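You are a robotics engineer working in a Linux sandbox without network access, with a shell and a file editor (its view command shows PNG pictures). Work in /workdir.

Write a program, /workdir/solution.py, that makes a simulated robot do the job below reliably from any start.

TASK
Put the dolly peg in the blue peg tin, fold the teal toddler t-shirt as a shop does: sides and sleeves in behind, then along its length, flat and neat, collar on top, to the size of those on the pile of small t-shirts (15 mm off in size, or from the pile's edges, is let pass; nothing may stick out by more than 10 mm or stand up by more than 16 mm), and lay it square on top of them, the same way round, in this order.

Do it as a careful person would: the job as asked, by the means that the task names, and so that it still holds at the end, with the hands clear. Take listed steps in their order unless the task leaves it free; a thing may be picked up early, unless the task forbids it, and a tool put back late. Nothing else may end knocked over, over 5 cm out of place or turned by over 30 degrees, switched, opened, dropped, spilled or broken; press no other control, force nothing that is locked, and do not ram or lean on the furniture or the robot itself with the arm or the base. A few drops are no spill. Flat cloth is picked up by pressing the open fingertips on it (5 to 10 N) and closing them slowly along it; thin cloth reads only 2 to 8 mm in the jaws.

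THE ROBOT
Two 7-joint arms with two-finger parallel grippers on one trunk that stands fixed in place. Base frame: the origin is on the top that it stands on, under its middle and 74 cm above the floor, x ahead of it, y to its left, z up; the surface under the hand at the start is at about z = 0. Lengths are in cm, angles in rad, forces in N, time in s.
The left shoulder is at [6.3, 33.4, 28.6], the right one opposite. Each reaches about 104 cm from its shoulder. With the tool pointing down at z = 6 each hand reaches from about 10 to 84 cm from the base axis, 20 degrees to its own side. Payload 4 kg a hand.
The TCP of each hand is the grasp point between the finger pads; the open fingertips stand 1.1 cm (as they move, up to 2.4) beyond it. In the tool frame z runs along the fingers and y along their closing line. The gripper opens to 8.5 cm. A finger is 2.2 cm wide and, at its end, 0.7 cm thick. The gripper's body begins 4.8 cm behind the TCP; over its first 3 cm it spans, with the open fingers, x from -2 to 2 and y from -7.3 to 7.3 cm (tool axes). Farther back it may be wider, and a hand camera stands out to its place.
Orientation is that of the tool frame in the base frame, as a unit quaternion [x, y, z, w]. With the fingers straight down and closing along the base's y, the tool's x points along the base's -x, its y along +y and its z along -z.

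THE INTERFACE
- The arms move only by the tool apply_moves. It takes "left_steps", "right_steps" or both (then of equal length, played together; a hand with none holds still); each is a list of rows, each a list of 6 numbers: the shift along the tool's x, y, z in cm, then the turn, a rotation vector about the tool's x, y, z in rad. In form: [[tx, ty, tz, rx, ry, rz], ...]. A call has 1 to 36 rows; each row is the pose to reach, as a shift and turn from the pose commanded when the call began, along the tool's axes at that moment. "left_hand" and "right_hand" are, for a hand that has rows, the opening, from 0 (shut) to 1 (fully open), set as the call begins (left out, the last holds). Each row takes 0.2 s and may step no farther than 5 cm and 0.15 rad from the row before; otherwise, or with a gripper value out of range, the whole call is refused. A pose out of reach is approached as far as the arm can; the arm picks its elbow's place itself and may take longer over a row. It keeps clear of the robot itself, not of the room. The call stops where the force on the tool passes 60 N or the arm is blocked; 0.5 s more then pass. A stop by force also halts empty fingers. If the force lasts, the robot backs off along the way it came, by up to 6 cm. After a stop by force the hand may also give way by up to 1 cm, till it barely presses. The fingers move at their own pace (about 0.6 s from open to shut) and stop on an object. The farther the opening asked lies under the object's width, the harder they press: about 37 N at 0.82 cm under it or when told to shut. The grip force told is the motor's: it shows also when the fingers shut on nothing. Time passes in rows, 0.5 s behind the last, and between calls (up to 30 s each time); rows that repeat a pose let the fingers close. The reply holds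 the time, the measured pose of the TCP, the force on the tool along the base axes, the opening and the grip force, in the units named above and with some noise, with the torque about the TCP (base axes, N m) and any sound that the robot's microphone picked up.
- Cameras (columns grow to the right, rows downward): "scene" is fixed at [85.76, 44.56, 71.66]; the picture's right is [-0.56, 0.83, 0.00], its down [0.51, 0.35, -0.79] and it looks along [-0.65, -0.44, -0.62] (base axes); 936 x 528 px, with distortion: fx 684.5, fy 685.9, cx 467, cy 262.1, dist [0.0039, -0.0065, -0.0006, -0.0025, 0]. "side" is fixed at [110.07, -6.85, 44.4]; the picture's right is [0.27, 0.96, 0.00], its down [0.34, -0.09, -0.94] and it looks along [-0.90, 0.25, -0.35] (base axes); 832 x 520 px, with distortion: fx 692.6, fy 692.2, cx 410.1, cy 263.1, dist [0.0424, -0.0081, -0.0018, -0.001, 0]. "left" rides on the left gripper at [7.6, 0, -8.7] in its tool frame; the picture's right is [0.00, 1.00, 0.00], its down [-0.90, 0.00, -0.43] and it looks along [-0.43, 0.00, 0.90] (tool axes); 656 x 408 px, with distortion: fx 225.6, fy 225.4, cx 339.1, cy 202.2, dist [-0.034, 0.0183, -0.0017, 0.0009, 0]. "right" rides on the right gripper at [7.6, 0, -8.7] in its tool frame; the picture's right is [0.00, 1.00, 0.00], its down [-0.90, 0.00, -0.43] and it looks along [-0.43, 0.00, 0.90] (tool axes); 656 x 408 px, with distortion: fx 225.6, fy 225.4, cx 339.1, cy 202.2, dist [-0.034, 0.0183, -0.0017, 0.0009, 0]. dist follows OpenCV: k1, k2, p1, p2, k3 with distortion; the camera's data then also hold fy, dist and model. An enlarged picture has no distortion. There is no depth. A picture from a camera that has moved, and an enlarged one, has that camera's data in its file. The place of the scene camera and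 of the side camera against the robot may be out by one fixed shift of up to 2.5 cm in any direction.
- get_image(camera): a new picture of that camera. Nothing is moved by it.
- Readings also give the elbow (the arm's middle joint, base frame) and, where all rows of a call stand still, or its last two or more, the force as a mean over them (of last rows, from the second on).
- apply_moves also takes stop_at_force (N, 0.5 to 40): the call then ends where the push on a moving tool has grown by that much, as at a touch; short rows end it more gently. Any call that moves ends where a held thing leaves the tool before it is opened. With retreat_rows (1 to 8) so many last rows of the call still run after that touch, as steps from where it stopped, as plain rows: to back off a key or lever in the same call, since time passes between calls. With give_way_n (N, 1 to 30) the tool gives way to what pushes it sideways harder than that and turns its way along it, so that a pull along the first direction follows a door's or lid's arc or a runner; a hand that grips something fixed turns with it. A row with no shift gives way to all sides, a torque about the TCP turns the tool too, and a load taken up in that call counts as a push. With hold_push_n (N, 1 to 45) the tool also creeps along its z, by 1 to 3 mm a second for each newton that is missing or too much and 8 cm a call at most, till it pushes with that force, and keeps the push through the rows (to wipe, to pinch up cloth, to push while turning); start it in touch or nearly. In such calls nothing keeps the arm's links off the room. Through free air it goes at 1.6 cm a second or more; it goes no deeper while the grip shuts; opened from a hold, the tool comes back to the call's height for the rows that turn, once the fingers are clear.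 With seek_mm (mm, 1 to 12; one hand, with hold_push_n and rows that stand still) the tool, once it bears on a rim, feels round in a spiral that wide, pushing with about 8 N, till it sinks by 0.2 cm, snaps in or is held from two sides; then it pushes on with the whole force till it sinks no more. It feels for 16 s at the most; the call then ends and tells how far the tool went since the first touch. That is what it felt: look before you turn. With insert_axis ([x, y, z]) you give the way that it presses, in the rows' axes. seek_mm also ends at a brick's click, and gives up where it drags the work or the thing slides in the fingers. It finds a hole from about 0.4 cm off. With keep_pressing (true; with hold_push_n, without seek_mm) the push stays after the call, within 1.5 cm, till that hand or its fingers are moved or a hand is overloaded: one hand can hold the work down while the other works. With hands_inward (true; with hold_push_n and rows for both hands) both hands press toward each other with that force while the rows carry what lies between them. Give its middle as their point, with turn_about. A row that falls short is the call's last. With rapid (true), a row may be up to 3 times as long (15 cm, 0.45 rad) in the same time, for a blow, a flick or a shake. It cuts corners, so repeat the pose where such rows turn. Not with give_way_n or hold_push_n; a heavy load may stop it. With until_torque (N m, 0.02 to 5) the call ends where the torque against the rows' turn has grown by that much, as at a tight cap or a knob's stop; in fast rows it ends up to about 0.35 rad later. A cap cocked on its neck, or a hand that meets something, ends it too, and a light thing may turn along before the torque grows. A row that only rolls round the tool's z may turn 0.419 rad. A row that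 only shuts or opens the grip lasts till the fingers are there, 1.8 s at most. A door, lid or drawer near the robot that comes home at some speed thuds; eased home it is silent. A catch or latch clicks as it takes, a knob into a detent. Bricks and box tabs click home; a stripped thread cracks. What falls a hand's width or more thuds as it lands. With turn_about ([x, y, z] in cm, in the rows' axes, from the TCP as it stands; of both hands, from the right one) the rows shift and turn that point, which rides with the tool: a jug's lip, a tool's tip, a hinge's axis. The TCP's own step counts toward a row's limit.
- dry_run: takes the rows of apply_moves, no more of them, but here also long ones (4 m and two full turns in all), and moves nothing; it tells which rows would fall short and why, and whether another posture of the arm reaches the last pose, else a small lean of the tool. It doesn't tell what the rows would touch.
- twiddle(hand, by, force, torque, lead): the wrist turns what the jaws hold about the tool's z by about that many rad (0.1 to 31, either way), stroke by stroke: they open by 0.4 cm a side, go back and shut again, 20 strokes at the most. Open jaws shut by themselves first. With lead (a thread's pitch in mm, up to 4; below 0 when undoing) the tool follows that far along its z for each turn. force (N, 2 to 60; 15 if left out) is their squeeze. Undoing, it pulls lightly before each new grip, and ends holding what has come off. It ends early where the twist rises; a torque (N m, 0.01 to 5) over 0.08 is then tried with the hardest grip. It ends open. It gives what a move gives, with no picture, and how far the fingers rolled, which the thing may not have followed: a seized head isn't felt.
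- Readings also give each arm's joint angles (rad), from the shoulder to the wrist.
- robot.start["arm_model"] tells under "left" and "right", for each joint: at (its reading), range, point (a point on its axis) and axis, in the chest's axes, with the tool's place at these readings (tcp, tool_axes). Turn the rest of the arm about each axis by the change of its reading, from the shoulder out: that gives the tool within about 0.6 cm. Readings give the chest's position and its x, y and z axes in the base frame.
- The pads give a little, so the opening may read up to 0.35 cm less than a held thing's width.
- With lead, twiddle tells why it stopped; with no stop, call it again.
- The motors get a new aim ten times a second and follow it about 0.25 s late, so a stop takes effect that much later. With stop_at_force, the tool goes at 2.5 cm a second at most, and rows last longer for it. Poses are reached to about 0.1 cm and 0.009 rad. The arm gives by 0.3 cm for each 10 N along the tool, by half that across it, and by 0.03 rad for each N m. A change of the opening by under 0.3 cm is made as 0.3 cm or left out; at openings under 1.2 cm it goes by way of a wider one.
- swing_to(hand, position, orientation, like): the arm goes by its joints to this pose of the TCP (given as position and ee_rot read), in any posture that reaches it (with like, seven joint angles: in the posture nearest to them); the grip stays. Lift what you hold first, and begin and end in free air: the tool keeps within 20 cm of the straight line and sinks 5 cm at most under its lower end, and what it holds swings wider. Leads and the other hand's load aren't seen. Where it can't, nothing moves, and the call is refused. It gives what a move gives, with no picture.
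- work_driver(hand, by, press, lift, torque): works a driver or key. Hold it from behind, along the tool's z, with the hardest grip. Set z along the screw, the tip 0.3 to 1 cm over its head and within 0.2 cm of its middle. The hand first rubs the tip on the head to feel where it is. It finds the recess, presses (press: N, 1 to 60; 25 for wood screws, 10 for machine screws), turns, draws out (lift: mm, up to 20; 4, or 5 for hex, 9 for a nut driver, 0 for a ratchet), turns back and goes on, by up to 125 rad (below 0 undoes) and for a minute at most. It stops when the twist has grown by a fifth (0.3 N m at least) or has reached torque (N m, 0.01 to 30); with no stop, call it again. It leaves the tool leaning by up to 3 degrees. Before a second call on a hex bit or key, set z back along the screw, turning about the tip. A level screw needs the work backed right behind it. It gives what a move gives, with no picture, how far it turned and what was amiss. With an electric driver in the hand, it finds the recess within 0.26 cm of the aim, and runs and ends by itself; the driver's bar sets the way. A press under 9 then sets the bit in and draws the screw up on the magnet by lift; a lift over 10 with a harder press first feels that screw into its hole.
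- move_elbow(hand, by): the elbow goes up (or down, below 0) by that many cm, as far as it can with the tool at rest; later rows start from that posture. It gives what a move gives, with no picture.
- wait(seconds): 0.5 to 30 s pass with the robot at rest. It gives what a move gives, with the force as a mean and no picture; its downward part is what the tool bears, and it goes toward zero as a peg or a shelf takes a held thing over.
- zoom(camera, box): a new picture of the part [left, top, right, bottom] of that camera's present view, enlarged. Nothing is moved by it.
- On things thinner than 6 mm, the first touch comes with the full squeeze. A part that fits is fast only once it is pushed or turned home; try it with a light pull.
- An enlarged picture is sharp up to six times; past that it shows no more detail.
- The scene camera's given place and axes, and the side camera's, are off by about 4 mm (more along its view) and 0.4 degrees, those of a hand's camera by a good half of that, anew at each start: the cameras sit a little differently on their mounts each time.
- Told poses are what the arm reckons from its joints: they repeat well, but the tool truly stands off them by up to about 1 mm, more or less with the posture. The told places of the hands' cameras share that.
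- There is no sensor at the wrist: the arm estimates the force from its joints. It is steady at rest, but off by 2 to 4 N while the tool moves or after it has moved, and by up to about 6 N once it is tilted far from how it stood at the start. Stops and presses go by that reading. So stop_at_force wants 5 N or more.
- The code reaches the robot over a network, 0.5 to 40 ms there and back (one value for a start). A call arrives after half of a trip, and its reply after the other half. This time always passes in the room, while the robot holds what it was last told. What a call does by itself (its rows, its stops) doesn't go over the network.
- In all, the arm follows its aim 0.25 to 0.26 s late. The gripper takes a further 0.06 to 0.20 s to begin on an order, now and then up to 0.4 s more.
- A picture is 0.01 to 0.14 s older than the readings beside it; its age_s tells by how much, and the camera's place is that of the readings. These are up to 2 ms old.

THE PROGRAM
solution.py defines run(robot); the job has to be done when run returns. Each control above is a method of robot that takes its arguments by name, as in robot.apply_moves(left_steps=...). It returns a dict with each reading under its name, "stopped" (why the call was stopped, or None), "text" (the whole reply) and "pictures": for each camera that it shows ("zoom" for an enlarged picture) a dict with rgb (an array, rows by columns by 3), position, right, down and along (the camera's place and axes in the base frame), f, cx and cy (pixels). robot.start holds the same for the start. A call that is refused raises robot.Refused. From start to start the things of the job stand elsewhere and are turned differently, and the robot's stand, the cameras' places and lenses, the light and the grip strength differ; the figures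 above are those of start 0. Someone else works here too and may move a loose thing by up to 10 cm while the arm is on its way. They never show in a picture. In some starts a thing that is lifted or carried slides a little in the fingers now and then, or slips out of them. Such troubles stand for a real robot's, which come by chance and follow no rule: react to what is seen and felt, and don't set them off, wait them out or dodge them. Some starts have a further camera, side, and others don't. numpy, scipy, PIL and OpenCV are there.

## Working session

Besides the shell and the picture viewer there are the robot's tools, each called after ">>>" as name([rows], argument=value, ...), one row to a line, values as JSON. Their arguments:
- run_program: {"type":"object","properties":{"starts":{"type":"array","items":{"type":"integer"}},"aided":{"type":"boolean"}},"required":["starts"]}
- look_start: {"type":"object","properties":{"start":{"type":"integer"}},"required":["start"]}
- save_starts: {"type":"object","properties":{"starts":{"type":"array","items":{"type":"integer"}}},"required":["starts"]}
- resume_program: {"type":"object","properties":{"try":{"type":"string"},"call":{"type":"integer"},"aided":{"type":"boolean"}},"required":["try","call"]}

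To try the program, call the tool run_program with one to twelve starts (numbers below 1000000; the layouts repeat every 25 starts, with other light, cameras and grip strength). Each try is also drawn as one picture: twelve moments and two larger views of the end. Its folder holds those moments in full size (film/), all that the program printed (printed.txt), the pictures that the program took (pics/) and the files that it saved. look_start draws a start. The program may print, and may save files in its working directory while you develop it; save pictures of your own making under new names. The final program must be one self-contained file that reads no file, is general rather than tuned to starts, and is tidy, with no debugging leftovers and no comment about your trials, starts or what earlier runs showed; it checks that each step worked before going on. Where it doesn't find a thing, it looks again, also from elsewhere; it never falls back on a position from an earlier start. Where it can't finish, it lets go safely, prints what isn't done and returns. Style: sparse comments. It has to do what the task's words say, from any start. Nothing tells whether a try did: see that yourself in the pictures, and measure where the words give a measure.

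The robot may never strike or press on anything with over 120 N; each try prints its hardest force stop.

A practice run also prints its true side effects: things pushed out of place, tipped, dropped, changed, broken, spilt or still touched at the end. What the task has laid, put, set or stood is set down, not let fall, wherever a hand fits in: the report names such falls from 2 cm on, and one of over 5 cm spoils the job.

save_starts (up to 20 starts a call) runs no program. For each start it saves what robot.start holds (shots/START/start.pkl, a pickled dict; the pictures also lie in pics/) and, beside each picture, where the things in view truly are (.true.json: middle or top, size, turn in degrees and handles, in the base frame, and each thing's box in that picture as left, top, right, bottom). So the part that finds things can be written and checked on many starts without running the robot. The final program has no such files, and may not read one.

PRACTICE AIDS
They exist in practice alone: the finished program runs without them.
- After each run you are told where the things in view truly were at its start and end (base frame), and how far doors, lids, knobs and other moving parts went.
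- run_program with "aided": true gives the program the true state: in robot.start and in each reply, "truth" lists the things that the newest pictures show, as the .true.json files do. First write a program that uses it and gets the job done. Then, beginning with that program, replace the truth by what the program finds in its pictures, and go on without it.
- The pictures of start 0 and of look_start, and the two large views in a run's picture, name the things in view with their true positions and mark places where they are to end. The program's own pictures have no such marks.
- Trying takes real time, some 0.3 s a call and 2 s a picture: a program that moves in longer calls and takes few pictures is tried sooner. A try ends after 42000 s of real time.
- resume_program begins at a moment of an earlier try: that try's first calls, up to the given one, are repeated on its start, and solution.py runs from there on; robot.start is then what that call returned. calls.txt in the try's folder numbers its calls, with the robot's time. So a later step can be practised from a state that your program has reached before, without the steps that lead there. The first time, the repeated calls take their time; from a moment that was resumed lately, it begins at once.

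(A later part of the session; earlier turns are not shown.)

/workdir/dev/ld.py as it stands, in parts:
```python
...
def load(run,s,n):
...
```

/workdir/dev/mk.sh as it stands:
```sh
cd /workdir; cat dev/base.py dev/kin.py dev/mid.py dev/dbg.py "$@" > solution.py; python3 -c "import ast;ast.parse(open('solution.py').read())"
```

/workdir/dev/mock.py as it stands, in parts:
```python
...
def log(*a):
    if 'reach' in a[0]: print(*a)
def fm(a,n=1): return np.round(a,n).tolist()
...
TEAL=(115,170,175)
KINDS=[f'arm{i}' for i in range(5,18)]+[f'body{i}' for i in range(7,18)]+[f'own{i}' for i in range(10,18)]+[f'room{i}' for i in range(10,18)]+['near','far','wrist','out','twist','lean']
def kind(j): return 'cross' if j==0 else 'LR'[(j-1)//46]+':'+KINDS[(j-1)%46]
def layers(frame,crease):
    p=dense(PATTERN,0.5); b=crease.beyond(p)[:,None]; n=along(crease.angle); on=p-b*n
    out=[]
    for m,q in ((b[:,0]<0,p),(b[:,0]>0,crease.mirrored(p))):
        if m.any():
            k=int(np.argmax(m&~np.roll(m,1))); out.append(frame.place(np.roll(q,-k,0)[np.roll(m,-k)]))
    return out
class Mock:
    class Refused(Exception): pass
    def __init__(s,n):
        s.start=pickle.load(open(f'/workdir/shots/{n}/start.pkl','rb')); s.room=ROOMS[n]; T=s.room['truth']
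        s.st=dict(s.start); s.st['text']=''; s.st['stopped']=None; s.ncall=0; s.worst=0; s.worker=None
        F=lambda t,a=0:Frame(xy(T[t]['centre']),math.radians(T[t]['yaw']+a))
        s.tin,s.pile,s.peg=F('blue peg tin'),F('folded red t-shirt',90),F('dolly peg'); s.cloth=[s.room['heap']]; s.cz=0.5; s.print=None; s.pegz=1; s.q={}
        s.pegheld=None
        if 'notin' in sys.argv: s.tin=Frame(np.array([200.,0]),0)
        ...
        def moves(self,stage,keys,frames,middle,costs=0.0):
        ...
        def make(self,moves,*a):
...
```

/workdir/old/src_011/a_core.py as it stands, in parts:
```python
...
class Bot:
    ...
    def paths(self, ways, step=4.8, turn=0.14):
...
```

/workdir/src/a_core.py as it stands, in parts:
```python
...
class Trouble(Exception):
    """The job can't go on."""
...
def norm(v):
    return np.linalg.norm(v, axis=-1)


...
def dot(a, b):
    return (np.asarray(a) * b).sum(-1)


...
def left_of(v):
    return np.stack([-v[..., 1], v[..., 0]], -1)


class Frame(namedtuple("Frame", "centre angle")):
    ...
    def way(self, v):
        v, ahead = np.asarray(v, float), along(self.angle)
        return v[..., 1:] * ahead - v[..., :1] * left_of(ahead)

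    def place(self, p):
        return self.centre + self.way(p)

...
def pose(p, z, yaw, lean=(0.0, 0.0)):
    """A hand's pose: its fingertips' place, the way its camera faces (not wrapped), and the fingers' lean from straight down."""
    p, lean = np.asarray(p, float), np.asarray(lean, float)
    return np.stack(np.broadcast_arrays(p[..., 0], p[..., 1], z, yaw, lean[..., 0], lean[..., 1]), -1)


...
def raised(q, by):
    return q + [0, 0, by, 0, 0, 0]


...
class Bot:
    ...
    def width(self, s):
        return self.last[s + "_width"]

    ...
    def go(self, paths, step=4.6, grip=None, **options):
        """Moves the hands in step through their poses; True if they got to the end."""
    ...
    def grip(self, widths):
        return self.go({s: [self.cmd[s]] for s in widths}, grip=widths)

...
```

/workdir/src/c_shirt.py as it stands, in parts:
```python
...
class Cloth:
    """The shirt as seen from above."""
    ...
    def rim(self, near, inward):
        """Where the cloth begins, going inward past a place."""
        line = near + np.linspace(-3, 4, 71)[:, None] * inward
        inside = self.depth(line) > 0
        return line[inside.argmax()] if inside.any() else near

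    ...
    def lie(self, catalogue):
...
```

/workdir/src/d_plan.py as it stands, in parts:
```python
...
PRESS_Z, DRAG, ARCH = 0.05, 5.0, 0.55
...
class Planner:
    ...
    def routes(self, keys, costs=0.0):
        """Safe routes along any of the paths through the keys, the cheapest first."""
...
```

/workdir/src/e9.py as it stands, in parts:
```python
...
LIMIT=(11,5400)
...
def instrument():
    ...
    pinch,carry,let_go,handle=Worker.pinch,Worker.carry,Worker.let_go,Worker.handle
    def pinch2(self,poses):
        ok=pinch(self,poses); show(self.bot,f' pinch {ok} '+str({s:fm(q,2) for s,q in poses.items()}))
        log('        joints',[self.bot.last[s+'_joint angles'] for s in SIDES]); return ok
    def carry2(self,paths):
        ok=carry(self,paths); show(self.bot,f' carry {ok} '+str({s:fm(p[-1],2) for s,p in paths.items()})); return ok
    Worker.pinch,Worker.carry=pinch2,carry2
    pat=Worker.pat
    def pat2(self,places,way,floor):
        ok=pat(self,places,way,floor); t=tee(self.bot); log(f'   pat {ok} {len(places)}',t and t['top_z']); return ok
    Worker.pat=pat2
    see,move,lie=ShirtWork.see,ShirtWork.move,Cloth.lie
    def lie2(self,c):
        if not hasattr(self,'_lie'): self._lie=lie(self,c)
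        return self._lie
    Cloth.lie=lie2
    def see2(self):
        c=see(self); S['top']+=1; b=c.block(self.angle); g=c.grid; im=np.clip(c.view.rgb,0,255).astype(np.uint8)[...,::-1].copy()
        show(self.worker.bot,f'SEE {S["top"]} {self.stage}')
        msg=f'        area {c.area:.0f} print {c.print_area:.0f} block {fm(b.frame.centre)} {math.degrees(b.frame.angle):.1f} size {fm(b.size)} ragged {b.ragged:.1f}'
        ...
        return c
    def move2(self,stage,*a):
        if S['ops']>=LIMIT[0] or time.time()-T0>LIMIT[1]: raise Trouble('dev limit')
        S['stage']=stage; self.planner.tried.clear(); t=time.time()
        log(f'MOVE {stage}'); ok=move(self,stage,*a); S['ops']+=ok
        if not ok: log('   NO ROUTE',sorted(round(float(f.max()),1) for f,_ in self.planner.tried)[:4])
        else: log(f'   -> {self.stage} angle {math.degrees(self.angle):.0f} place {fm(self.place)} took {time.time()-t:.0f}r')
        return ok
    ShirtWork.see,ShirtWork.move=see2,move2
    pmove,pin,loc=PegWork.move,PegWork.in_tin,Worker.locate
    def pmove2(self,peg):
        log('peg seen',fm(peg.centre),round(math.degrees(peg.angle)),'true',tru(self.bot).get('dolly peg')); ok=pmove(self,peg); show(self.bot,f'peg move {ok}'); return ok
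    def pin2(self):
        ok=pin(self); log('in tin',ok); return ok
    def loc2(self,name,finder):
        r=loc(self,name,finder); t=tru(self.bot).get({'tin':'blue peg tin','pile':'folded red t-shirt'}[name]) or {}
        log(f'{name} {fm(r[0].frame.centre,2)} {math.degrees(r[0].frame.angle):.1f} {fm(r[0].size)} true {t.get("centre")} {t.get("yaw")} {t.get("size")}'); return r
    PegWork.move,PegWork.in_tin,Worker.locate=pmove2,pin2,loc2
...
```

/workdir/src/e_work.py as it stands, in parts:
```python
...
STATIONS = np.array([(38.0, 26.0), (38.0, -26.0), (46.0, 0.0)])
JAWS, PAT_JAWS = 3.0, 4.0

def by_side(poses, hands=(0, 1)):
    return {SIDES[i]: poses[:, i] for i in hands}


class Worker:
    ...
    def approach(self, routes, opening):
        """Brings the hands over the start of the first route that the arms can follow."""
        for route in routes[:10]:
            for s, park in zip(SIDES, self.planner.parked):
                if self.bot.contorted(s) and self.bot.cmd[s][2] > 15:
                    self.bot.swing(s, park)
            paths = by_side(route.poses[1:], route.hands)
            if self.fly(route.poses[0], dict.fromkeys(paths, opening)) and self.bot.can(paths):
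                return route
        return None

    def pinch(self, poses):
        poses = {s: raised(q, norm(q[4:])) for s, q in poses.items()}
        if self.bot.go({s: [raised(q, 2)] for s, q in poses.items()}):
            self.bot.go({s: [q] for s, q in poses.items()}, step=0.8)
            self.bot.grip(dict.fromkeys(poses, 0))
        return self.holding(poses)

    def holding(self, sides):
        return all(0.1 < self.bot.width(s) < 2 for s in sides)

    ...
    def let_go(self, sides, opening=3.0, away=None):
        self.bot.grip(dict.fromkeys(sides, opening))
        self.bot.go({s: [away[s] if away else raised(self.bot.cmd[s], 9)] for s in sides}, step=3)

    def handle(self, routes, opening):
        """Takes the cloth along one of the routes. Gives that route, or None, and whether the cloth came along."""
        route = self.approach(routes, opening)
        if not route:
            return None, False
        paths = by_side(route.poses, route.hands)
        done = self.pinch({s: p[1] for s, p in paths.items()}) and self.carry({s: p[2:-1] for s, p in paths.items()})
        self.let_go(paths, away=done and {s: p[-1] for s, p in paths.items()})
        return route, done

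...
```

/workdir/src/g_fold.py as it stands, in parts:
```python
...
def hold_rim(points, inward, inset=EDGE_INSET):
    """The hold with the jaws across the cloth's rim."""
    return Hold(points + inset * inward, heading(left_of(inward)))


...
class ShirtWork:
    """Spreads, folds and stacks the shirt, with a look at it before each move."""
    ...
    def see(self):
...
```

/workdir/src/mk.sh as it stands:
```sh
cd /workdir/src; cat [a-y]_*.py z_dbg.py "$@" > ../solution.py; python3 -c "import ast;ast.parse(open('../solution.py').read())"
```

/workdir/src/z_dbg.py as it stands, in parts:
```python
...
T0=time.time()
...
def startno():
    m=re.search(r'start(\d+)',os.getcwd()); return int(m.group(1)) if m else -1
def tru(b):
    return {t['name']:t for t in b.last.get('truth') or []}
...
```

```bash
cd /workdir; python3 - <<'E'
p='/workdir/src/e_work.py'; s=open(p).read()
a=s.index("    def pinch(self"); b=s.index("    def holding")
s=s[:a]+'''    def pinch(self, poses, opening):
        """Presses the fingertips on the cloth and closes them. A hand that misses tries again, wider and firmer."""
        empty = list(poses)
        for wider, deeper in ((0, 0), (1.2, 0.15)):
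            if not self.bot.go({s: [raised(poses[s], 2)] for s in empty}, grip=dict.fromkeys(empty, opening + wider)):
                return False
            self.bot.go({s: [raised(poses[s], LEAN_RISE * norm(poses[s][4:]) - deeper)] for s in empty}, step=0.8)
            self.bot.grip(dict.fromkeys(empty, 0))
            log('        widths', [self.bot.width(s) for s in poses], [self.bot.last[s + '_ft_force'][2] for s in poses])  # DEV
            empty = [s for s in poses if not self.holding([s])]
            if not empty:
                break
        return not empty

'''+s[b:]
s=s.replace("self.pinch({s: p[1] for s, p in paths.items()})","self.pinch({s: p[1] for s, p in paths.items()}, opening)")
s=s.replace("JAWS, PAT_JAWS = 3.0, 4.0","JAWS, PAT_JAWS, LEAN_RISE = 3.0, 4.0, 0.55")
open(p,'w').write(s)
p='/workdir/src/e9.py'; s=open(p).read()
s=s.replace("def pinch2(self,poses):\n        ok=pinch(self,poses)","def pinch2(self,poses,opening):\n        ok=pinch(self,poses,opening)")
s=s.replace("see,move,lie=ShirtWork.see,ShirtWork.move,Cloth.lie","see,make,moves,lie=ShirtWork.see,ShirtWork.make,ShirtWork.moves,Cloth.lie")
a=s.index("    def move2"); b=s.index("    pmove,pin,loc")
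s=s[:a]+'''    KINDS=[f'arm{i}' for i in range(5,18)]+[f'body{i}' for i in range(7,18)]+[f'own{i}' for i in range(10,18)]+[f'room{i}' for i in range(10,18)]+['near','far','wrist','out','twist','lean']
    def moves2(self,stage,keys,frames,middle,costs=0.0):
        if S['ops']>=LIMIT[0] or time.time()-T0>LIMIT[1]: raise Trouble('dev limit')
        self.planner.tried.clear(); r=moves(self,stage,keys,frames,middle,costs)
        if not r:
            f,p=min(self.planner.tried,key=lambda t:t[0].max()); i,j=np.unravel_index(f.argmax(),f.shape)
            log(f'   NO ROUTE {stage}',fm(f.max()),'cross' if j==0 else 'LR'[(j-1)//46]+':'+KINDS[(j-1)%46],'key',i,'of',len(p),fm(p[i]))
        else: log(f'   plan {stage} {len(r)} routes cost {r[0].cost:.1f}','' if np.ndim(costs)==0 else f'best: total {self.parts[1][0]:.0f} own {self.parts[2][0]:.0f} later {self.parts[3][0]:.0f}',f'cpu {time.process_time():.0f}')
        return r
    def make2(self,ms,*a):
        if not ms: return False
        t=time.time(); log(f'MOVE {ms[0].stage}'); ok=make(self,ms,*a); S['ops']+=ok
        if not ok: log('   NO ROUTE (refused)')
        else: log(f'   -> {self.stage} angle {math.degrees(self.angle):.0f} place {fm(self.place)} took {time.time()-t:.0f}r', {k.split()[1]:(v['centre'][:2],v['yaw']) for k,v in tru(self.worker.bot).items() if 'tin' in k or 'folded' in k})
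        return ok
    ShirtWork.see,ShirtWork.make,ShirtWork.moves=see2,make2,moves2
'''+s[b:]
open(p,'w').write(s)
E
cat > src/v1.txt <<'E'
SLACK=3.0; LIMIT=(11,4200)
def is_half_folded(self,cloth,lie): return lie.misfit<0.7 and cloth.print_area<8 and abs(math.sin(lie.crease.angle))<0.15 and abs(lie.crease.offset-self.width/2)<2.4
ShirtWork.is_half_folded=is_half_folded
_pf=ShirtWork.press_flat
ShirtWork.press_flat=lambda self:_pf(self) or True
def lean_test(S):
    W=S.worker; b=W.bot; rng=np.random.default_rng(3)
    L=[(a,c,k) for k in (0.55,0.1) for a,c in ((.3,0),(.55,0),(0,.25),(0,-.25),(0,.45),(0,-.45),(.35,.25),(-.35,-.25))]
    spots=[((x,-18.5),(0,1)) for x in (-11,-4,4,11)]+[((k*14.4,y),(-k,0)) for k in (1,-1) for y in (-12,-4)]
    for rep in range(3):
      for half in range(2):
        c=S.see(); lie=c.lie(S.catalogue); sp=[spots[i] for i in rng.permutation(8)]
        for (a,cc,k),(p,i) in zip(L[half*8:half*8+8],sp):
            if time.time()-T0>3600: return
            inward=lie.frame.way(i); h=hold_rim(c.rim(lie.frame.place(p),inward)[None],inward); lean=a*left_of(inward)+cc*inward
            for sg in (1,-1):
                lean=sg*a*left_of(inward)+cc*inward
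                r=W.planner.routes([pose(h.points,z,h.yaws,lean) for z in (6,PRESS_Z)])
                if r and r[0].cost<1: break
            r=W.approach(r,3.0)
            if not r: log('LT no route'); continue
            (s,P),=by_side(r.poses,r.hands).items(); q=P[1]
            b.go({s:[raised(q,2)]}); b.go({s:[raised(q,k*norm(q[4:]))]},step=.8); f0=b.last[s+'_ft_force'][2]; b.grip({s:0}); w,f=b.width(s),b.last[s+'_ft_force'][2]
            b.go({s:[raised(q,4),raised(q,1)]},step=2); log('LT',a,cc,k,'actual',fm([dot(q[4:],left_of(inward)),dot(q[4:],inward)],2),'w',w,b.width(s),'F',f0,f)
            W.let_go([s])
_ff=ShirtWork.first_fold
def first_fold(self,hold,lead):
    if startno()==452 and self.stage=='open': lean_test(self); raise Trouble('tested')
    return [] if startno()==452 else _ff(self,hold,lead)
ShirtWork.first_fold=first_fold
E
sh src/mk.sh e9.py v1.txt; timeout 300 python3 dev/mock.py x 6 | cut -c1-150
```

```text
layout 6
   peg off [0.07 0.57]
   peg in tin at [-0.   0.5] 3.14
  kite      0.1 (ground 0 own 0 later 0) at [58.  9.]    9 hands (1,) pinch lean [0.] max [0.19] end [0.] 12.5s
  hung      0.1 (ground 1 own 0 later 0) at [37. -5.]  308 hands (1, 0) pinch lean [0. 0.] max [0.14 0.  ] end [0.14 0.  ] 7.4s
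  cuffs     0.1 (ground 1 own 0 later 0) at [37. -5.]  307 hands (1, 0) pinch lean [0. 0.] max [0.13 0.  ] end [0.13 0.  ] 7.0s
  open      0.4 (ground 2 own 0 later 0) at [25.  7.]  294 hands (0, 1) pinch lean [0.03 0.  ] max [0.29 0.23] end [0.22 0.2 ] 7.6s
  side      1.3 (ground 2 own 1 later 1) at [24.  4.]  291 hands (0, 1) pinch lean [0.01 0.01] max [0.71 0.7 ] end [0.71 0.69] 17.1s
  strip     1.1  at [24.  4.]  292 hands (0, 1) pinch lean [0.01 0.  ] max [0.76 0.59] end [0.76 0.5 ] 0.6s
  packet    1.7  at [24.  3.]  292 hands (0, 1) pinch lean [0.2  0.04] max [0.54 0.78] end [0.51 0.78] 0.3s
  stacked   0.1  at [ 46. -13.]   75 hands (1, 0) pinch lean [0.01 0.01] max [0.06 0.07] end [0.03 0.03] 0.5s
6 done calls 187 sim 259 cpu 54
```

>>> run_program(starts=[450,451,452,453,454,455,456,457,460,461,467,470], aided=true)

```text
start 450: the program ran to its end; ended at 94 s after 50 calls; force stops 0; side effects: none; picture: runs/029_start450/film.png
truly, at the start (base frame, cm): dolly peg middle [49.2, -2.4, 0.8], turned -30.0 degrees; peg tin top [42.7, 11.6, 0.4], turned 165.0 degrees; teal toddler t-shirt middle [10.7, 15.0, 2.3], its own corners (two of the hem, then the upper outer ends) [[6.9, 6.7, 0.2], [15.8, 8.7, 1.5], [21.1, 14.0, 1.1], [0.6, 18.4, 0.1]], the middle of its top edge [20.0, 21.4, 1.5], 24% lying open; folded red t-shirt middle [27.5, -19.0, 3.0], turned -65.0 degrees; folded cream t-shirt middle [28.1, -19.6, 1.0], turned -68.0 degrees; blue peg tin middle [42.7, 11.6, 1.8], turned 165.0 degrees
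truly, at the end (base frame, cm): dolly peg middle [42.6, 11.4, 1.2], turned -15.0 degrees; peg tin top [42.7, 11.6, 0.4], turned 165.0 degrees; teal toddler t-shirt middle [31.6, -1.0, 1.7], its own corners (two of the hem, then the upper outer ends) [[50.5, -9.5, 0.2], [39.2, 2.7, 0.2], [13.1, 5.9, 0.4], [32.8, 5.9, 0.1]], the middle of its top edge [22.4, -2.7, 0.2], 33% lying open; blue peg tin middle [42.7, 11.6, 1.8], turned 165.0 degrees; folded cream t-shirt middle [28.1, -19.6, 1.0], turned -68.0 degrees; folded red t-shirt middle [27.5, -19.0, 3.0], turned -65.0 degrees
CRASH

start 451: the program ran to its end; ended at 90 s after 50 calls; force stops 0; side effects: none; picture: runs/029_start451/film.png
truly, at the start (base frame, cm): dolly peg middle [50.2, 8.6, 0.8], turned 22.0 degrees; peg tin top [46.1, 21.7, 0.4], turned 7.0 degrees; teal toddler t-shirt middle [22.0, -3.6, 2.3], its own corners (two of the hem, then the upper outer ends) [[22.3, -12.7, 0.2], [29.4, -6.9, 1.5], [31.7, 0.3, 1.1], [11.4, -5.1, 0.1]], the middle of its top edge [27.3, 6.4, 1.5], 24% lying open; folded red t-shirt middle [48.3, -9.9, 3.0], turned -21.0 degrees; folded cream t-shirt middle [49.2, -9.9, 1.0], turned -24.0 degrees; blue peg tin middle [46.1, 21.7, 1.8], turned 7.0 degrees
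truly, at the end (base frame, cm): dolly peg middle [46.7, 21.8, 1.2], turned 7.0 degrees; peg tin top [46.1, 21.7, 0.4], turned 7.0 degrees; teal toddler t-shirt middle [30.7, -2.3, 1.7], its own corners (two of the hem, then the upper outer ends) [[27.0, -20.4, 0.2], [41.1, -5.5, 0.8], [27.9, 14.3, 0.1], [37.2, -0.2, 0.1]], the middle of its top edge [29.2, 5.9, 0.2], 34% lying open; folded red t-shirt middle [48.3, -9.9, 3.0], turned -21.0 degrees; folded cream t-shirt middle [49.2, -9.9, 1.0], turned -24.0 degrees
CRASH

start 452: the program ran to its end; ended at 96 s after 50 calls; force stops 0; side effects: none; picture: runs/029_start452/film.png
truly, at the start (base frame, cm): dolly peg middle [44.8, -16.9, 0.8], turned -115.0 degrees; peg tin top [59.0, -24.9, 0.4], turned -72.0 degrees; teal toddler t-shirt middle [37.8, -0.4, 2.3], its own corners (two of the hem, then the upper outer ends) [[28.7, -0.1, 0.2], [34.0, -7.5, 1.5], [41.0, -10.3, 1.1], [36.9, 10.3, 0.1]], the middle of its top edge [47.4, -6.3, 1.5], 24% lying open; blue peg tin middle [59.0, -24.9, 1.8], turned -72.0 degrees; folded red t-shirt middle [21.6, -17.6, 3.0], turned -91.0 degrees; folded cream t-shirt middle [22.2, -18.3, 1.0], turned -93.0 degrees
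truly, at the end (base frame, cm): dolly peg middle [59.3, -25.2, 1.2], turned -72.0 degrees; peg tin top [59.0, -24.9, 0.4], turned -72.0 degrees; teal toddler t-shirt middle [39.8, -0.2, 1.5], its own corners (two of the hem, then the upper outer ends) [[60.4, -6.8, 0.2], [49.6, 1.6, 0.2], [26.7, 6.4, 0.1], [33.9, 5.5, 0.4]], the middle of its top edge [26.0, -2.4, 0.5], 38% lying open; blue peg tin middle [59.0, -24.9, 1.8], turned -72.0 degrees; green tape gun middle [37.9, 44.2, 2.9], turned 5.0 degrees; brown carton right top flap middle [43.0, 63.0, 0.4], turned to -0.0 degrees (shut 90.0, open 0.0); brown carton back top flap middle [43.4, 66.5, 1.1], turned to 0.0 degrees (shut 90.0, open 0.0); brown carton back wall middle [34.5, 66.5, 1.1], turned to 178.0 degrees (shut 90.0, open 0.0); brown carton right bottom flap middle [26.0, 63.0, 0.4], turned to -0.0 degrees (shut 90.0, open 0.0); brown carton back bottom flap middle [25.6, 66.5, 1.1], turned to 0.0 degrees (shut 90.0, open 0.0); folded cream t-shirt middle [22.2, -18.3, 1.0], turned -93.0 degrees; brown carton front top flap middle [43.4, 81.5, 0.2], turned to 0.0 degrees (shut 90.0, open 0.0); folded red t-shirt middle [21.6, -17.6, 3.0], turned -91.0 degrees; brown carton left top flap middle [43.0, 85.0, 0.8], turned to 0.0 degrees (shut 90.0, open 0.0)
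truly, parts that move: brown carton right top flap turns from 90 (shut) to 0 (open) degrees: -0 at the start, -0 to -0 on the way, -0 at the end; brown carton back top flap turns from 90 (shut) to 0 (open) degrees: 0 at the start, 0 to 0 on the way, 0 at the end; brown carton right wall turns from 90 (shut) to 0 (open) degrees: 2 at the start, 2 to 2 on the way, 2 at the end; brown carton back wall turns from 90 (shut) to 0 (open) degrees: 178 at the start, 178 to 178 on the way, 178 at the end; brown carton right bottom flap turns from 90 (shut) to 0 (open) degrees: -0 at the start, -0 to -0 on the way, -0 at the end; brown carton back bottom flap turns from 90 (shut) to 0 (open) degrees: 0 at the start, 0 to 0 on the way, 0 at the end; brown carton front top flap turns from 90 (shut) to 0 (open) degrees: 0 at the start, 0 to 0 on the way, 0 at the end; brown carton left top flap turns from 90 (shut) to 0 (open) degrees: 0 at the start, 0 to 0 on the way, 0 at the end
CRASH

start 453: the program ran to its end; ended at 91 s after 50 calls; force stops 0; side effects: none; picture: runs/029_start453/film.png
truly, at the start (base frame, cm): dolly peg middle [49.0, -4.2, 0.8], turned -53.0 degrees; peg tin top [48.9, 13.4, 0.4], turned -58.0 degrees; teal toddler t-shirt middle [18.5, 3.2, 2.3], its own corners (two of the hem, then the upper outer ends) [[13.3, -4.3, 0.2], [22.4, -3.8, 1.5], [28.5, 0.5, 1.1], [9.0, 8.3, 0.1]], the middle of its top edge [28.7, 8.0, 1.5], 24% lying open; blue peg tin middle [48.9, 13.4, 1.8], turned -58.0 degrees; folded red t-shirt middle [30.3, -14.7, 3.0], turned -68.0 degrees; folded cream t-shirt middle [30.9, -15.4, 1.0], turned -70.0 degrees
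truly, at the end (base frame, cm): dolly peg middle [49.1, 13.4, 1.2], turned -58.0 degrees; peg tin top [48.9, 13.4, 0.4], turned -58.0 degrees; teal toddler t-shirt middle [33.9, 4.3, 1.6], its own corners (two of the hem, then the upper outer ends) [[52.1, -5.4, 1.5], [40.0, 5.5, 0.2], [21.1, 11.7, 0.1], [31.6, 8.0, 0.1]], the middle of its top edge [19.6, 4.7, 0.4], 35% lying open; blue peg tin middle [48.9, 13.4, 1.8], turned -58.0 degrees; folded cream t-shirt middle [30.9, -15.4, 1.0], turned -70.0 degrees; folded red t-shirt middle [30.3, -14.7, 3.0], turned -68.0 degrees
CRASH

start 454: the program ran to its end; ended at 87 s after 50 calls; force stops 0; side effects: none; picture: runs/029_start454/film.png
truly, at the start (base frame, cm): dolly peg middle [41.3, 8.3, 0.8], turned -19.0 degrees; peg tin top [51.6, 25.3, 0.4], turned -21.0 degrees; teal toddler t-shirt middle [20.9, 2.7, 2.3], its own corners (two of the hem, then the upper outer ends) [[22.0, -6.3, 0.2], [28.5, 0.1, 1.5], [30.2, 7.4, 1.1], [10.4, 0.1, 0.1]], the middle of its top edge [25.2, 13.1, 1.5], 24% lying open; folded red t-shirt middle [42.5, -12.1, 3.0], turned 12.0 degrees; folded cream t-shirt middle [42.7, -11.4, 1.0], turned 10.0 degrees; blue peg tin middle [51.6, 25.3, 1.8], turned -21.0 degrees
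truly, at the end (base frame, cm): dolly peg middle [52.1, 25.3, 1.2], turned -21.0 degrees; peg tin top [51.6, 25.3, 0.4], turned -21.0 degrees; teal toddler t-shirt middle [38.0, 7.0, 1.8], its own corners (two of the hem, then the upper outer ends) [[59.1, 6.4, 0.2], [42.5, 11.9, 0.2], [18.8, 7.4, 0.4], [36.8, 11.0, 0.1]], the middle of its top edge [26.1, 3.9, 0.1], 30% lying open; blue peg tin middle [51.6, 25.3, 1.8], turned -21.0 degrees; folded cream t-shirt middle [42.7, -11.4, 1.0], turned 10.0 degrees; folded red t-shirt middle [42.5, -12.1, 3.0], turned 12.0 degrees
CRASH

start 455: the program ran to its end; ended at 102 s after 54 calls; force stops 0; side effects: none; picture: runs/029_start455/film.png
truly, at the start (base frame, cm): dolly peg middle [35.5, -10.1, 0.8], turned -48.0 degrees; peg tin top [45.9, -4.5, 0.4], turned -40.0 degrees; teal toddler t-shirt middle [15.4, 9.6, 2.3], its own corners (two of the hem, then the upper outer ends) [[13.8, 0.8, 0.2], [22.0, 4.9, 1.5], [25.7, 11.3, 1.1], [4.7, 10.3, 0.1]], the middle of its top edge [22.7, 18.2, 1.5], 24% lying open; blue peg tin middle [45.9, -4.5, 1.8], turned -40.0 degrees; folded red t-shirt middle [16.7, -12.8, 3.0], turned -59.0 degrees; folded cream t-shirt middle [17.4, -13.2, 1.0], turned -62.0 degrees
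truly, at the end (base frame, cm): dolly peg middle [45.9, -3.9, 1.2], turned -40.0 degrees; peg tin top [45.9, -4.5, 0.4], turned -40.0 degrees; teal toddler t-shirt middle [30.4, -0.4, 1.4], its own corners (two of the hem, then the upper outer ends) [[23.6, 17.0, 1.8], [29.5, 18.8, 0.3], [28.6, -3.0, 0.1], [32.4, -0.1, 0.1]], the middle of its top edge [34.3, -20.1, 1.6], 40% lying open; folded cream t-shirt middle [17.4, -13.2, 1.0], turned -62.0 degrees; folded red t-shirt middle [16.7, -12.8, 3.0], turned -59.0 degrees; blue peg tin middle [45.9, -4.5, 1.8], turned -40.0 degrees
CRASH

start 456: the program ran to its end; ended at 87 s after 50 calls; force stops 0; side effects: none; picture: runs/029_start456/film.png
truly, at the start (base frame, cm): dolly peg middle [52.2, 8.7, 0.8], turned -14.0 degrees; peg tin top [44.7, 23.6, 0.4], turned -44.0 degrees; teal toddler t-shirt middle [16.1, 5.3, 2.3], its own corners (two of the hem, then the upper outer ends) [[20.9, -2.5, 0.2], [24.1, 6.1, 1.5], [22.5, 13.4, 1.1], [7.7, -1.4, 0.1]], the middle of its top edge [15.7, 16.5, 1.5], 24% lying open; folded red t-shirt middle [46.3, -13.5, 3.0], turned -15.0 degrees; blue peg tin middle [44.7, 23.6, 1.8], turned -44.0 degrees; folded cream t-shirt middle [47.2, -13.4, 1.0], turned -18.0 degrees
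truly, at the end (base frame, cm): dolly peg middle [44.9, 23.9, 1.2], turned -45.0 degrees; peg tin top [44.7, 23.6, 0.4], turned -44.0 degrees; teal toddler t-shirt middle [37.6, 3.5, 1.6], its own corners (two of the hem, then the upper outer ends) [[56.7, 4.9, 0.2], [44.9, 10.0, 0.1], [20.4, -0.9, 0.8], [30.7, 12.4, 0.1]], the middle of its top edge [28.0, 1.9, 0.4], 37% lying open; blue peg tin middle [44.7, 23.6, 1.8], turned -44.0 degrees; folded cream t-shirt middle [47.2, -13.4, 1.0], turned -18.0 degrees; folded red t-shirt middle [46.3, -13.5, 3.0], turned -15.0 degrees
CRASH

start 457: the program ran to its end; ended at 94 s after 50 calls; force stops 0; side effects: none; picture: runs/029_start457/film.png
truly, at the start (base frame, cm): dolly peg middle [42.3, -6.6, 0.8], turned -35.0 degrees; peg tin top [43.5, 9.6, 0.4], turned -52.0 degrees; teal toddler t-shirt middle [12.9, 9.8, 2.3], its own corners (two of the hem, then the upper outer ends) [[8.6, 1.8, 0.2], [17.6, 3.3, 1.5], [23.2, 8.3, 1.1], [2.9, 13.7, 0.1]], the middle of its top edge [22.4, 15.7, 1.5], 24% lying open; blue peg tin middle [43.5, 9.6, 1.8], turned -52.0 degrees; folded red t-shirt middle [20.6, -16.9, 3.0], turned -54.0 degrees; folded cream t-shirt middle [21.4, -17.2, 1.0], turned -57.0 degrees
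truly, at the end (base frame, cm): dolly peg middle [43.3, 9.6, 1.2], turned -51.0 degrees; peg tin top [43.5, 9.6, 0.4], turned -52.0 degrees; teal toddler t-shirt middle [28.7, 0.3, 1.7], its own corners (two of the hem, then the upper outer ends) [[46.9, -8.4, 0.2], [37.4, 1.3, 0.2], [12.2, 7.7, 0.5], [27.8, 6.5, 0.1]], the middle of its top edge [17.6, -0.1, 0.2], 36% lying open; blue peg tin middle [43.5, 9.6, 1.8], turned -52.0 degrees; folded cream t-shirt middle [21.4, -17.2, 1.0], turned -57.0 degrees; folded red t-shirt middle [20.6, -16.9, 3.0], turned -54.0 degrees
CRASH

start 460: the program ran to its end; ended at 100 s after 54 calls; force stops 0; side effects: none; picture: runs/029_start460/film.png
truly, at the start (base frame, cm): dolly peg middle [37.4, -3.6, 0.8], turned 154.0 degrees; peg tin top [49.4, 3.7, 0.4], turned -47.0 degrees; teal toddler t-shirt middle [14.1, 9.4, 2.3], its own corners (two of the hem, then the upper outer ends) [[10.0, 1.3, 0.2], [19.0, 3.0, 1.5], [24.5, 8.2, 1.1], [4.0, 13.1, 0.1]], the middle of its top edge [23.5, 15.6, 1.5], 24% lying open; blue peg tin middle [49.4, 3.7, 1.8], turned -47.0 degrees; folded red t-shirt middle [21.5, -18.0, 3.0], turned -29.0 degrees; folded cream t-shirt middle [22.0, -17.6, 1.0], turned -31.0 degrees
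truly, at the end (base frame, cm): dolly peg middle [49.3, 4.4, 1.2], turned 134.0 degrees; peg tin top [49.4, 3.7, 0.4], turned -47.0 degrees; teal toddler t-shirt middle [32.4, 0.8, 1.8], its own corners (two of the hem, then the upper outer ends) [[34.1, -20.2, 1.2], [35.0, -7.3, 0.1], [32.1, 18.2, 0.1], [35.1, 4.1, 0.1]], the middle of its top edge [28.0, 13.1, 0.2], 37% lying open; folded cream t-shirt middle [22.0, -17.6, 1.0], turned -31.0 degrees; folded red t-shirt middle [21.5, -18.0, 3.0], turned -29.0 degrees; blue peg tin middle [49.4, 3.7, 1.8], turned -47.0 degrees
CRASH

start 461: the program ran to its end; ended at 138 s after 81 calls; force stops 0; side effects: none; picture: runs/029_start461/film.png
truly, at the start (base frame, cm): dolly peg middle [38.3, -21.7, 0.8], turned -42.0 degrees; peg tin top [48.2, -18.5, 0.4], turned -22.0 degrees; teal toddler t-shirt middle [9.9, -16.0, 2.3], its own corners (two of the hem, then the upper outer ends) [[3.0, -22.0, 0.2], [12.0, -23.8, 1.5], [19.0, -21.1, 1.1], [2.0, -8.8, 0.1]], the middle of its top edge [20.9, -13.9, 1.5], 24% lying open; folded red t-shirt middle [22.6, -43.9, 3.0], turned -22.0 degrees; folded cream t-shirt middle [23.0, -43.4, 1.0], turned -25.0 degrees; blue peg tin middle [48.2, -18.5, 1.8], turned -22.0 degrees
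truly, at the end (base frame, cm): dolly peg middle [49.5, -18.9, 1.2], turned -22.0 degrees; peg tin top [48.2, -18.5, 0.4], turned -22.0 degrees; teal toddler t-shirt middle [41.7, -2.2, 1.1], its own corners (two of the hem, then the upper outer ends) [[23.1, 4.9, 1.1], [28.8, 11.8, 1.3], [36.1, -10.8, 0.7], [46.2, -1.3, 0.1]], the middle of its top edge [57.8, -11.3, 2.5], 46% lying open; blue peg tin middle [48.2, -18.5, 1.8], turned -22.0 degrees; folded red t-shirt middle [22.6, -43.9, 3.0], turned -22.0 degrees; folded cream t-shirt middle [23.0, -43.4, 1.0], turned -25.0 degrees
CRASH

start 467: the program ran to its end; ended at 93 s after 50 calls; force stops 0; side effects: none; picture: runs/029_start467/film.png
truly, at the start (base frame, cm): dolly peg middle [40.7, -11.6, 0.8], turned -38.0 degrees; peg tin top [40.7, 2.8, 0.4], turned 115.0 degrees; teal toddler t-shirt middle [15.0, 8.9, 2.3], its own corners (two of the hem, then the upper outer ends) [[11.1, 0.7, 0.2], [20.1, 2.6, 1.5], [25.4, 7.9, 1.1], [4.9, 12.4, 0.1]], the middle of its top edge [24.3, 15.3, 1.5], 24% lying open; blue peg tin middle [40.7, 2.8, 1.8], turned 115.0 degrees; folded red t-shirt middle [19.4, -14.5, 3.0], turned -59.0 degrees; folded cream t-shirt middle [20.1, -15.0, 1.0], turned -61.0 degrees
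truly, at the end (base frame, cm): dolly peg middle [41.1, 2.5, 1.2], turned -65.0 degrees; peg tin top [40.7, 2.8, 0.4], turned 115.0 degrees; teal toddler t-shirt middle [15.4, 1.0, 1.5], its own corners (two of the hem, then the upper outer ends) [[-1.2, -11.8, 1.3], [13.9, -7.5, 0.2], [29.6, 7.1, 0.1], [18.3, 2.8, 0.1]], the middle of its top edge [24.2, 11.4, 0.2], 37% lying open; folded red t-shirt middle [19.4, -14.5, 3.0], turned -59.0 degrees; folded cream t-shirt middle [20.1, -15.0, 1.0], turned -61.0 degrees; blue peg tin middle [40.7, 2.8, 1.8], turned 115.0 degrees
CRASH

start 470: the program ran to its end; ended at 92 s after 50 calls; force stops 0; side effects: none; picture: runs/029_start470/film.png
truly, at the start (base frame, cm): dolly peg middle [48.1, 3.8, 0.8], turned 28.0 degrees; peg tin top [42.1, 18.6, 0.4], turned 180.0 degrees; teal toddler t-shirt middle [21.3, 2.5, 2.3], its own corners (two of the hem, then the upper outer ends) [[22.8, -6.5, 0.2], [29.0, 0.2, 1.5], [30.4, 7.6, 1.1], [11.0, -0.4, 0.1]], the middle of its top edge [25.3, 13.1, 1.5], 24% lying open; folded red t-shirt middle [41.7, -13.4, 3.0], turned 2.0 degrees; folded cream t-shirt middle [42.3, -12.7, 1.0], turned 0.0 degrees; blue peg tin middle [42.1, 18.6, 1.8], turned 180.0 degrees
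truly, at the end (base frame, cm): dolly peg middle [42.5, 18.5, 1.2], turned 0.0 degrees; peg tin top [42.1, 18.6, 0.4], turned 180.0 degrees; teal toddler t-shirt middle [35.6, 3.5, 1.6], its own corners (two of the hem, then the upper outer ends) [[56.3, -0.5, 0.6], [43.0, 4.3, 0.2], [21.4, 5.8, 0.1], [33.1, 5.4, 0.1]], the middle of its top edge [21.1, 1.3, 0.2], 39% lying open; blue peg tin middle [42.1, 18.6, 1.8], turned 180.0 degrees; folded cream t-shirt middle [42.3, -12.7, 1.0], turned 0.0 degrees; folded red t-shirt middle [41.7, -13.4, 3.0], turned 2.0 degrees
CRASH
```

```bash
cd /workdir; tail -8 runs/029_start450/log.txt | cut -c1-250; for d in runs/029_*; do grep -hE "widths|CANNOT|NO ROUTE|plan |swing|^end" $d/log.txt | cut -c1-170 | tr '\n' ';'; echo; done; python3 -c "
import pickle; v=pickle.load(open('runs/029_start450/view1.pkl','rb'))
for t in v['truth']: print(t)"
```

```text
    if not any(self.make(self.take_tip(hold_tips([tip]))) for tip in tips):
               ~~~~~~~~~^^^^^^^^^^^^^^^^^^^^^^^^^^^^^^^^^
  File "solution.py", line 1565, in make2
    else: log(f'   -> {self.stage} angle {math.degrees(self.angle):.0f} place {fm(self.place)} took {time.time()-t:.0f}r', {k.split()[1]:(v['centre'][:2],v['yaw']) for k,v in tru(self.worker.bot).items() if 'tin' in k or 'folded' in k})
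                                                                                                                                          ~^^^^^^^^^^
KeyError: 'centre'

end 395
   plan kite 30 routes cost 4.4 best: total 3 own 2 later 0 cpu 12;        widths [0.43] [7.4];end 395;
   plan kite 35 routes cost 0.5 best: total 0 own 0 later 0 cpu 12;        widths [0.4] [5.6];end 381;
   plan kite 36 routes cost 0.1 best: total 0 own 0 later 0 cpu 12;        widths [0.44] [3.6];end 419;
   plan kite 33 routes cost 1.0 best: total 1 own 0 later 0 cpu 12;        widths [0.39] [2.9];end 366;
   plan kite 36 routes cost 0.5 best: total 0 own 0 later 0 cpu 12;        widths [0.34] [4.1];end 329;
   NO ROUTE kite 1.0 L:room16 key 1 of 15 [[18.4, 0.3, 0.0, -1.0, 0.2, -0.2], [46.0, -51.0, 26.0, 2.7, 0.0, 0.0]];   plan kite 35 routes cost 2.4 best: total 1 own 0 later 0 cpu 17;        widths [0.27] [3.0];end 348;
   plan kite 36 routes cost 0.4 best: total 0 own 0 later 0 cpu 13;        widths [0.48] [1.5];end 344;
   plan kite 29 routes cost 1.9 best: total 2 own 0 later 0 cpu 13;        widths [0.43] [5.6];end 388;
   plan kite 30 routes cost 1.4 best: total 1 own 0 later 0 cpu 14;        widths [0.4] [13.1];end 349;
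   plan kite 24 routes cost 4.5 best: total 3 own 2 later 0 cpu 13;   CANNOT left hand would fall short: row 1, 2, 3, 4, 5 (row 1: the arm would meet the robot's body; short by 3.3 cm and 0.052 rad; another posture of the arm reaches the;   CANNOT left hand would fall short: row 1, 2, 3, 4, 5 (row 1: the arm would meet the robot's body; short by 3.3 cm and 0.052 rad; another posture of the arm reaches the;   CANNOT left hand would fall short: row 1, 2, 3, 4, 5 (row 1: the arm would meet the robot's body; short by 3.3 cm and 0.052 rad; another posture of the arm reaches the;   CANNOT left hand would fall short: row 1, 2, 3, 4, 5 (row 1: the arm would meet the robot's body; short by 3.3 cm and 0.052 rad; another posture of the arm reaches the;   CANNOT left hand would fall short: row 1, 2, 3, 4, 5 (row 1: the arm would meet the robot's body; short by 3.3 cm and 0.052 rad; another posture of the arm reaches the;   CANNOT left hand would fall short: row 1, 2, 3, 4, 5 (row 1: the arm would meet the robot's body; short by 3.3 cm and 0.052 rad; another posture of the arm reaches the;   CANNOT left hand would fall short: row 1, 2, 3, 4, 5 (row 1: the arm would meet the robot's body; short by 3.3 cm and 0.052 rad; another posture of the arm reaches the;   CANNOT left hand would fall short: row 1, 2, 3, 4, 5 (row 1: the arm would meet the robot's body; short by 3.3 cm and 0.052 rad; another posture of the arm reaches the;   CANNOT left hand would fall short: row 1, 2, 3, 4, 5 (row 1: the arm would meet the robot's body; short by 3.3 cm and 0.052 rad; another posture of the arm reaches the;   CANNOT left hand would fall short: row 1, 2, 3, 4, 5 (row 1: the arm would meet the robot's body; short by 3.3 cm and 0.052 rad; another posture of the arm reaches the;   NO ROUTE (refused);   plan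 kite 34 routes cost 0.3 best: total 0 own 0 later 0 cpu 17;        widths [0.76] [10.4];end 440;
   plan kite 34 routes cost 6.6 best: total 6 own 0 later 1 cpu 13;        widths [0.38] [4.6];end 354;
   plan kite 36 routes cost 0.9 best: total 1 own 0 later 0 cpu 13;        widths [0.47] [4.1];end 381;
{'name': 'dolly peg', 'centre': [42.6, 11.4, 1.2], 'size': [9.0, 1.4, 1.5], 'yaw': -15.0, 'tilt': 0, 'foot_top_z': [0.4, 1.9]}
{'name': 'peg tin', 'top': [42.7, 11.6, 0.4], 'size': [14.4, 7.4], 'yaw': 165.0}
{'name': 'teal toddler t-shirt', 'centre': [10.7, 15.0, 2.3], 'corners': [[17.8, 22.8, 0.2], [-0.7, 18.7, 0.5], [10.8, 2.5, 1.4], [22.0, 13.3, 2.4]], 'top_z': 6.0, 'own_corners': [[6.9, 6.7, 0.2], [15.8, 8.7, 1.5], [21.1, 14.0, 1.1], [0.6, 18.4, 0.1]], 'lies_open': 0.24, 'neck': [20.0, 21.4, 1.5]}
```

```bash
cd /workdir; python3 - <<'E'
p='/workdir/src/e9.py'; s=open(p).read()
s=s.replace("if 'tin' in k or 'folded' in k}","if k in('blue peg tin','folded red t-shirt')}")
open(p,'w').write(s)
p='/workdir/src/e_work.py'; s=open(p).read()
s=s.replace('''        for route in routes[:10]:
''','''        for n, route in enumerate(routes):
            if sum(other.hands == route.hands for other in routes[:n]) > 4:
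                continue
''')
open(p,'w').write(s)
E
grep -h CANNOT runs/029_start461/log.txt | head -2 | cut -c1-400; grep -n "pinch " runs/029_start461/log.txt | cut -c1-200; sh src/mk.sh e9.py v1.txt; python3 -m pyflakes solution.py 2>&1 | head
```

```text
   CANNOT left hand would fall short: row 1, 2, 3, 4, 5 (row 1: the arm would meet the robot's body; short by 3.3 cm and 0.052 rad; another posture of the arm reaches the last pose) {'left': [34.2, -28.3, 5.4, 4.8, -0.1, -0.0]}
   CANNOT left hand would fall short: row 1, 2, 3, 4, 5 (row 1: the arm would meet the robot's body; short by 3.3 cm and 0.052 rad; another posture of the arm reaches the last pose) {'left': [33.0, -29.9, 5.4, 4.8, -0.1, -0.0]}
31:[  293r 125.1s]  pinch True {'left': [19.14, -13.89, 0.05, 3.34, 0.0, -0.0]}  | l [19.0, -13.9, 2.8] w0.76 g8.3 F[-1.9, 0.4, 10.4] | r [45.9, -51.2, 28.3] w8.53 g0.1 F[-1.2, -0.2, 1.5]
python3.13: No module named pyflakes
```

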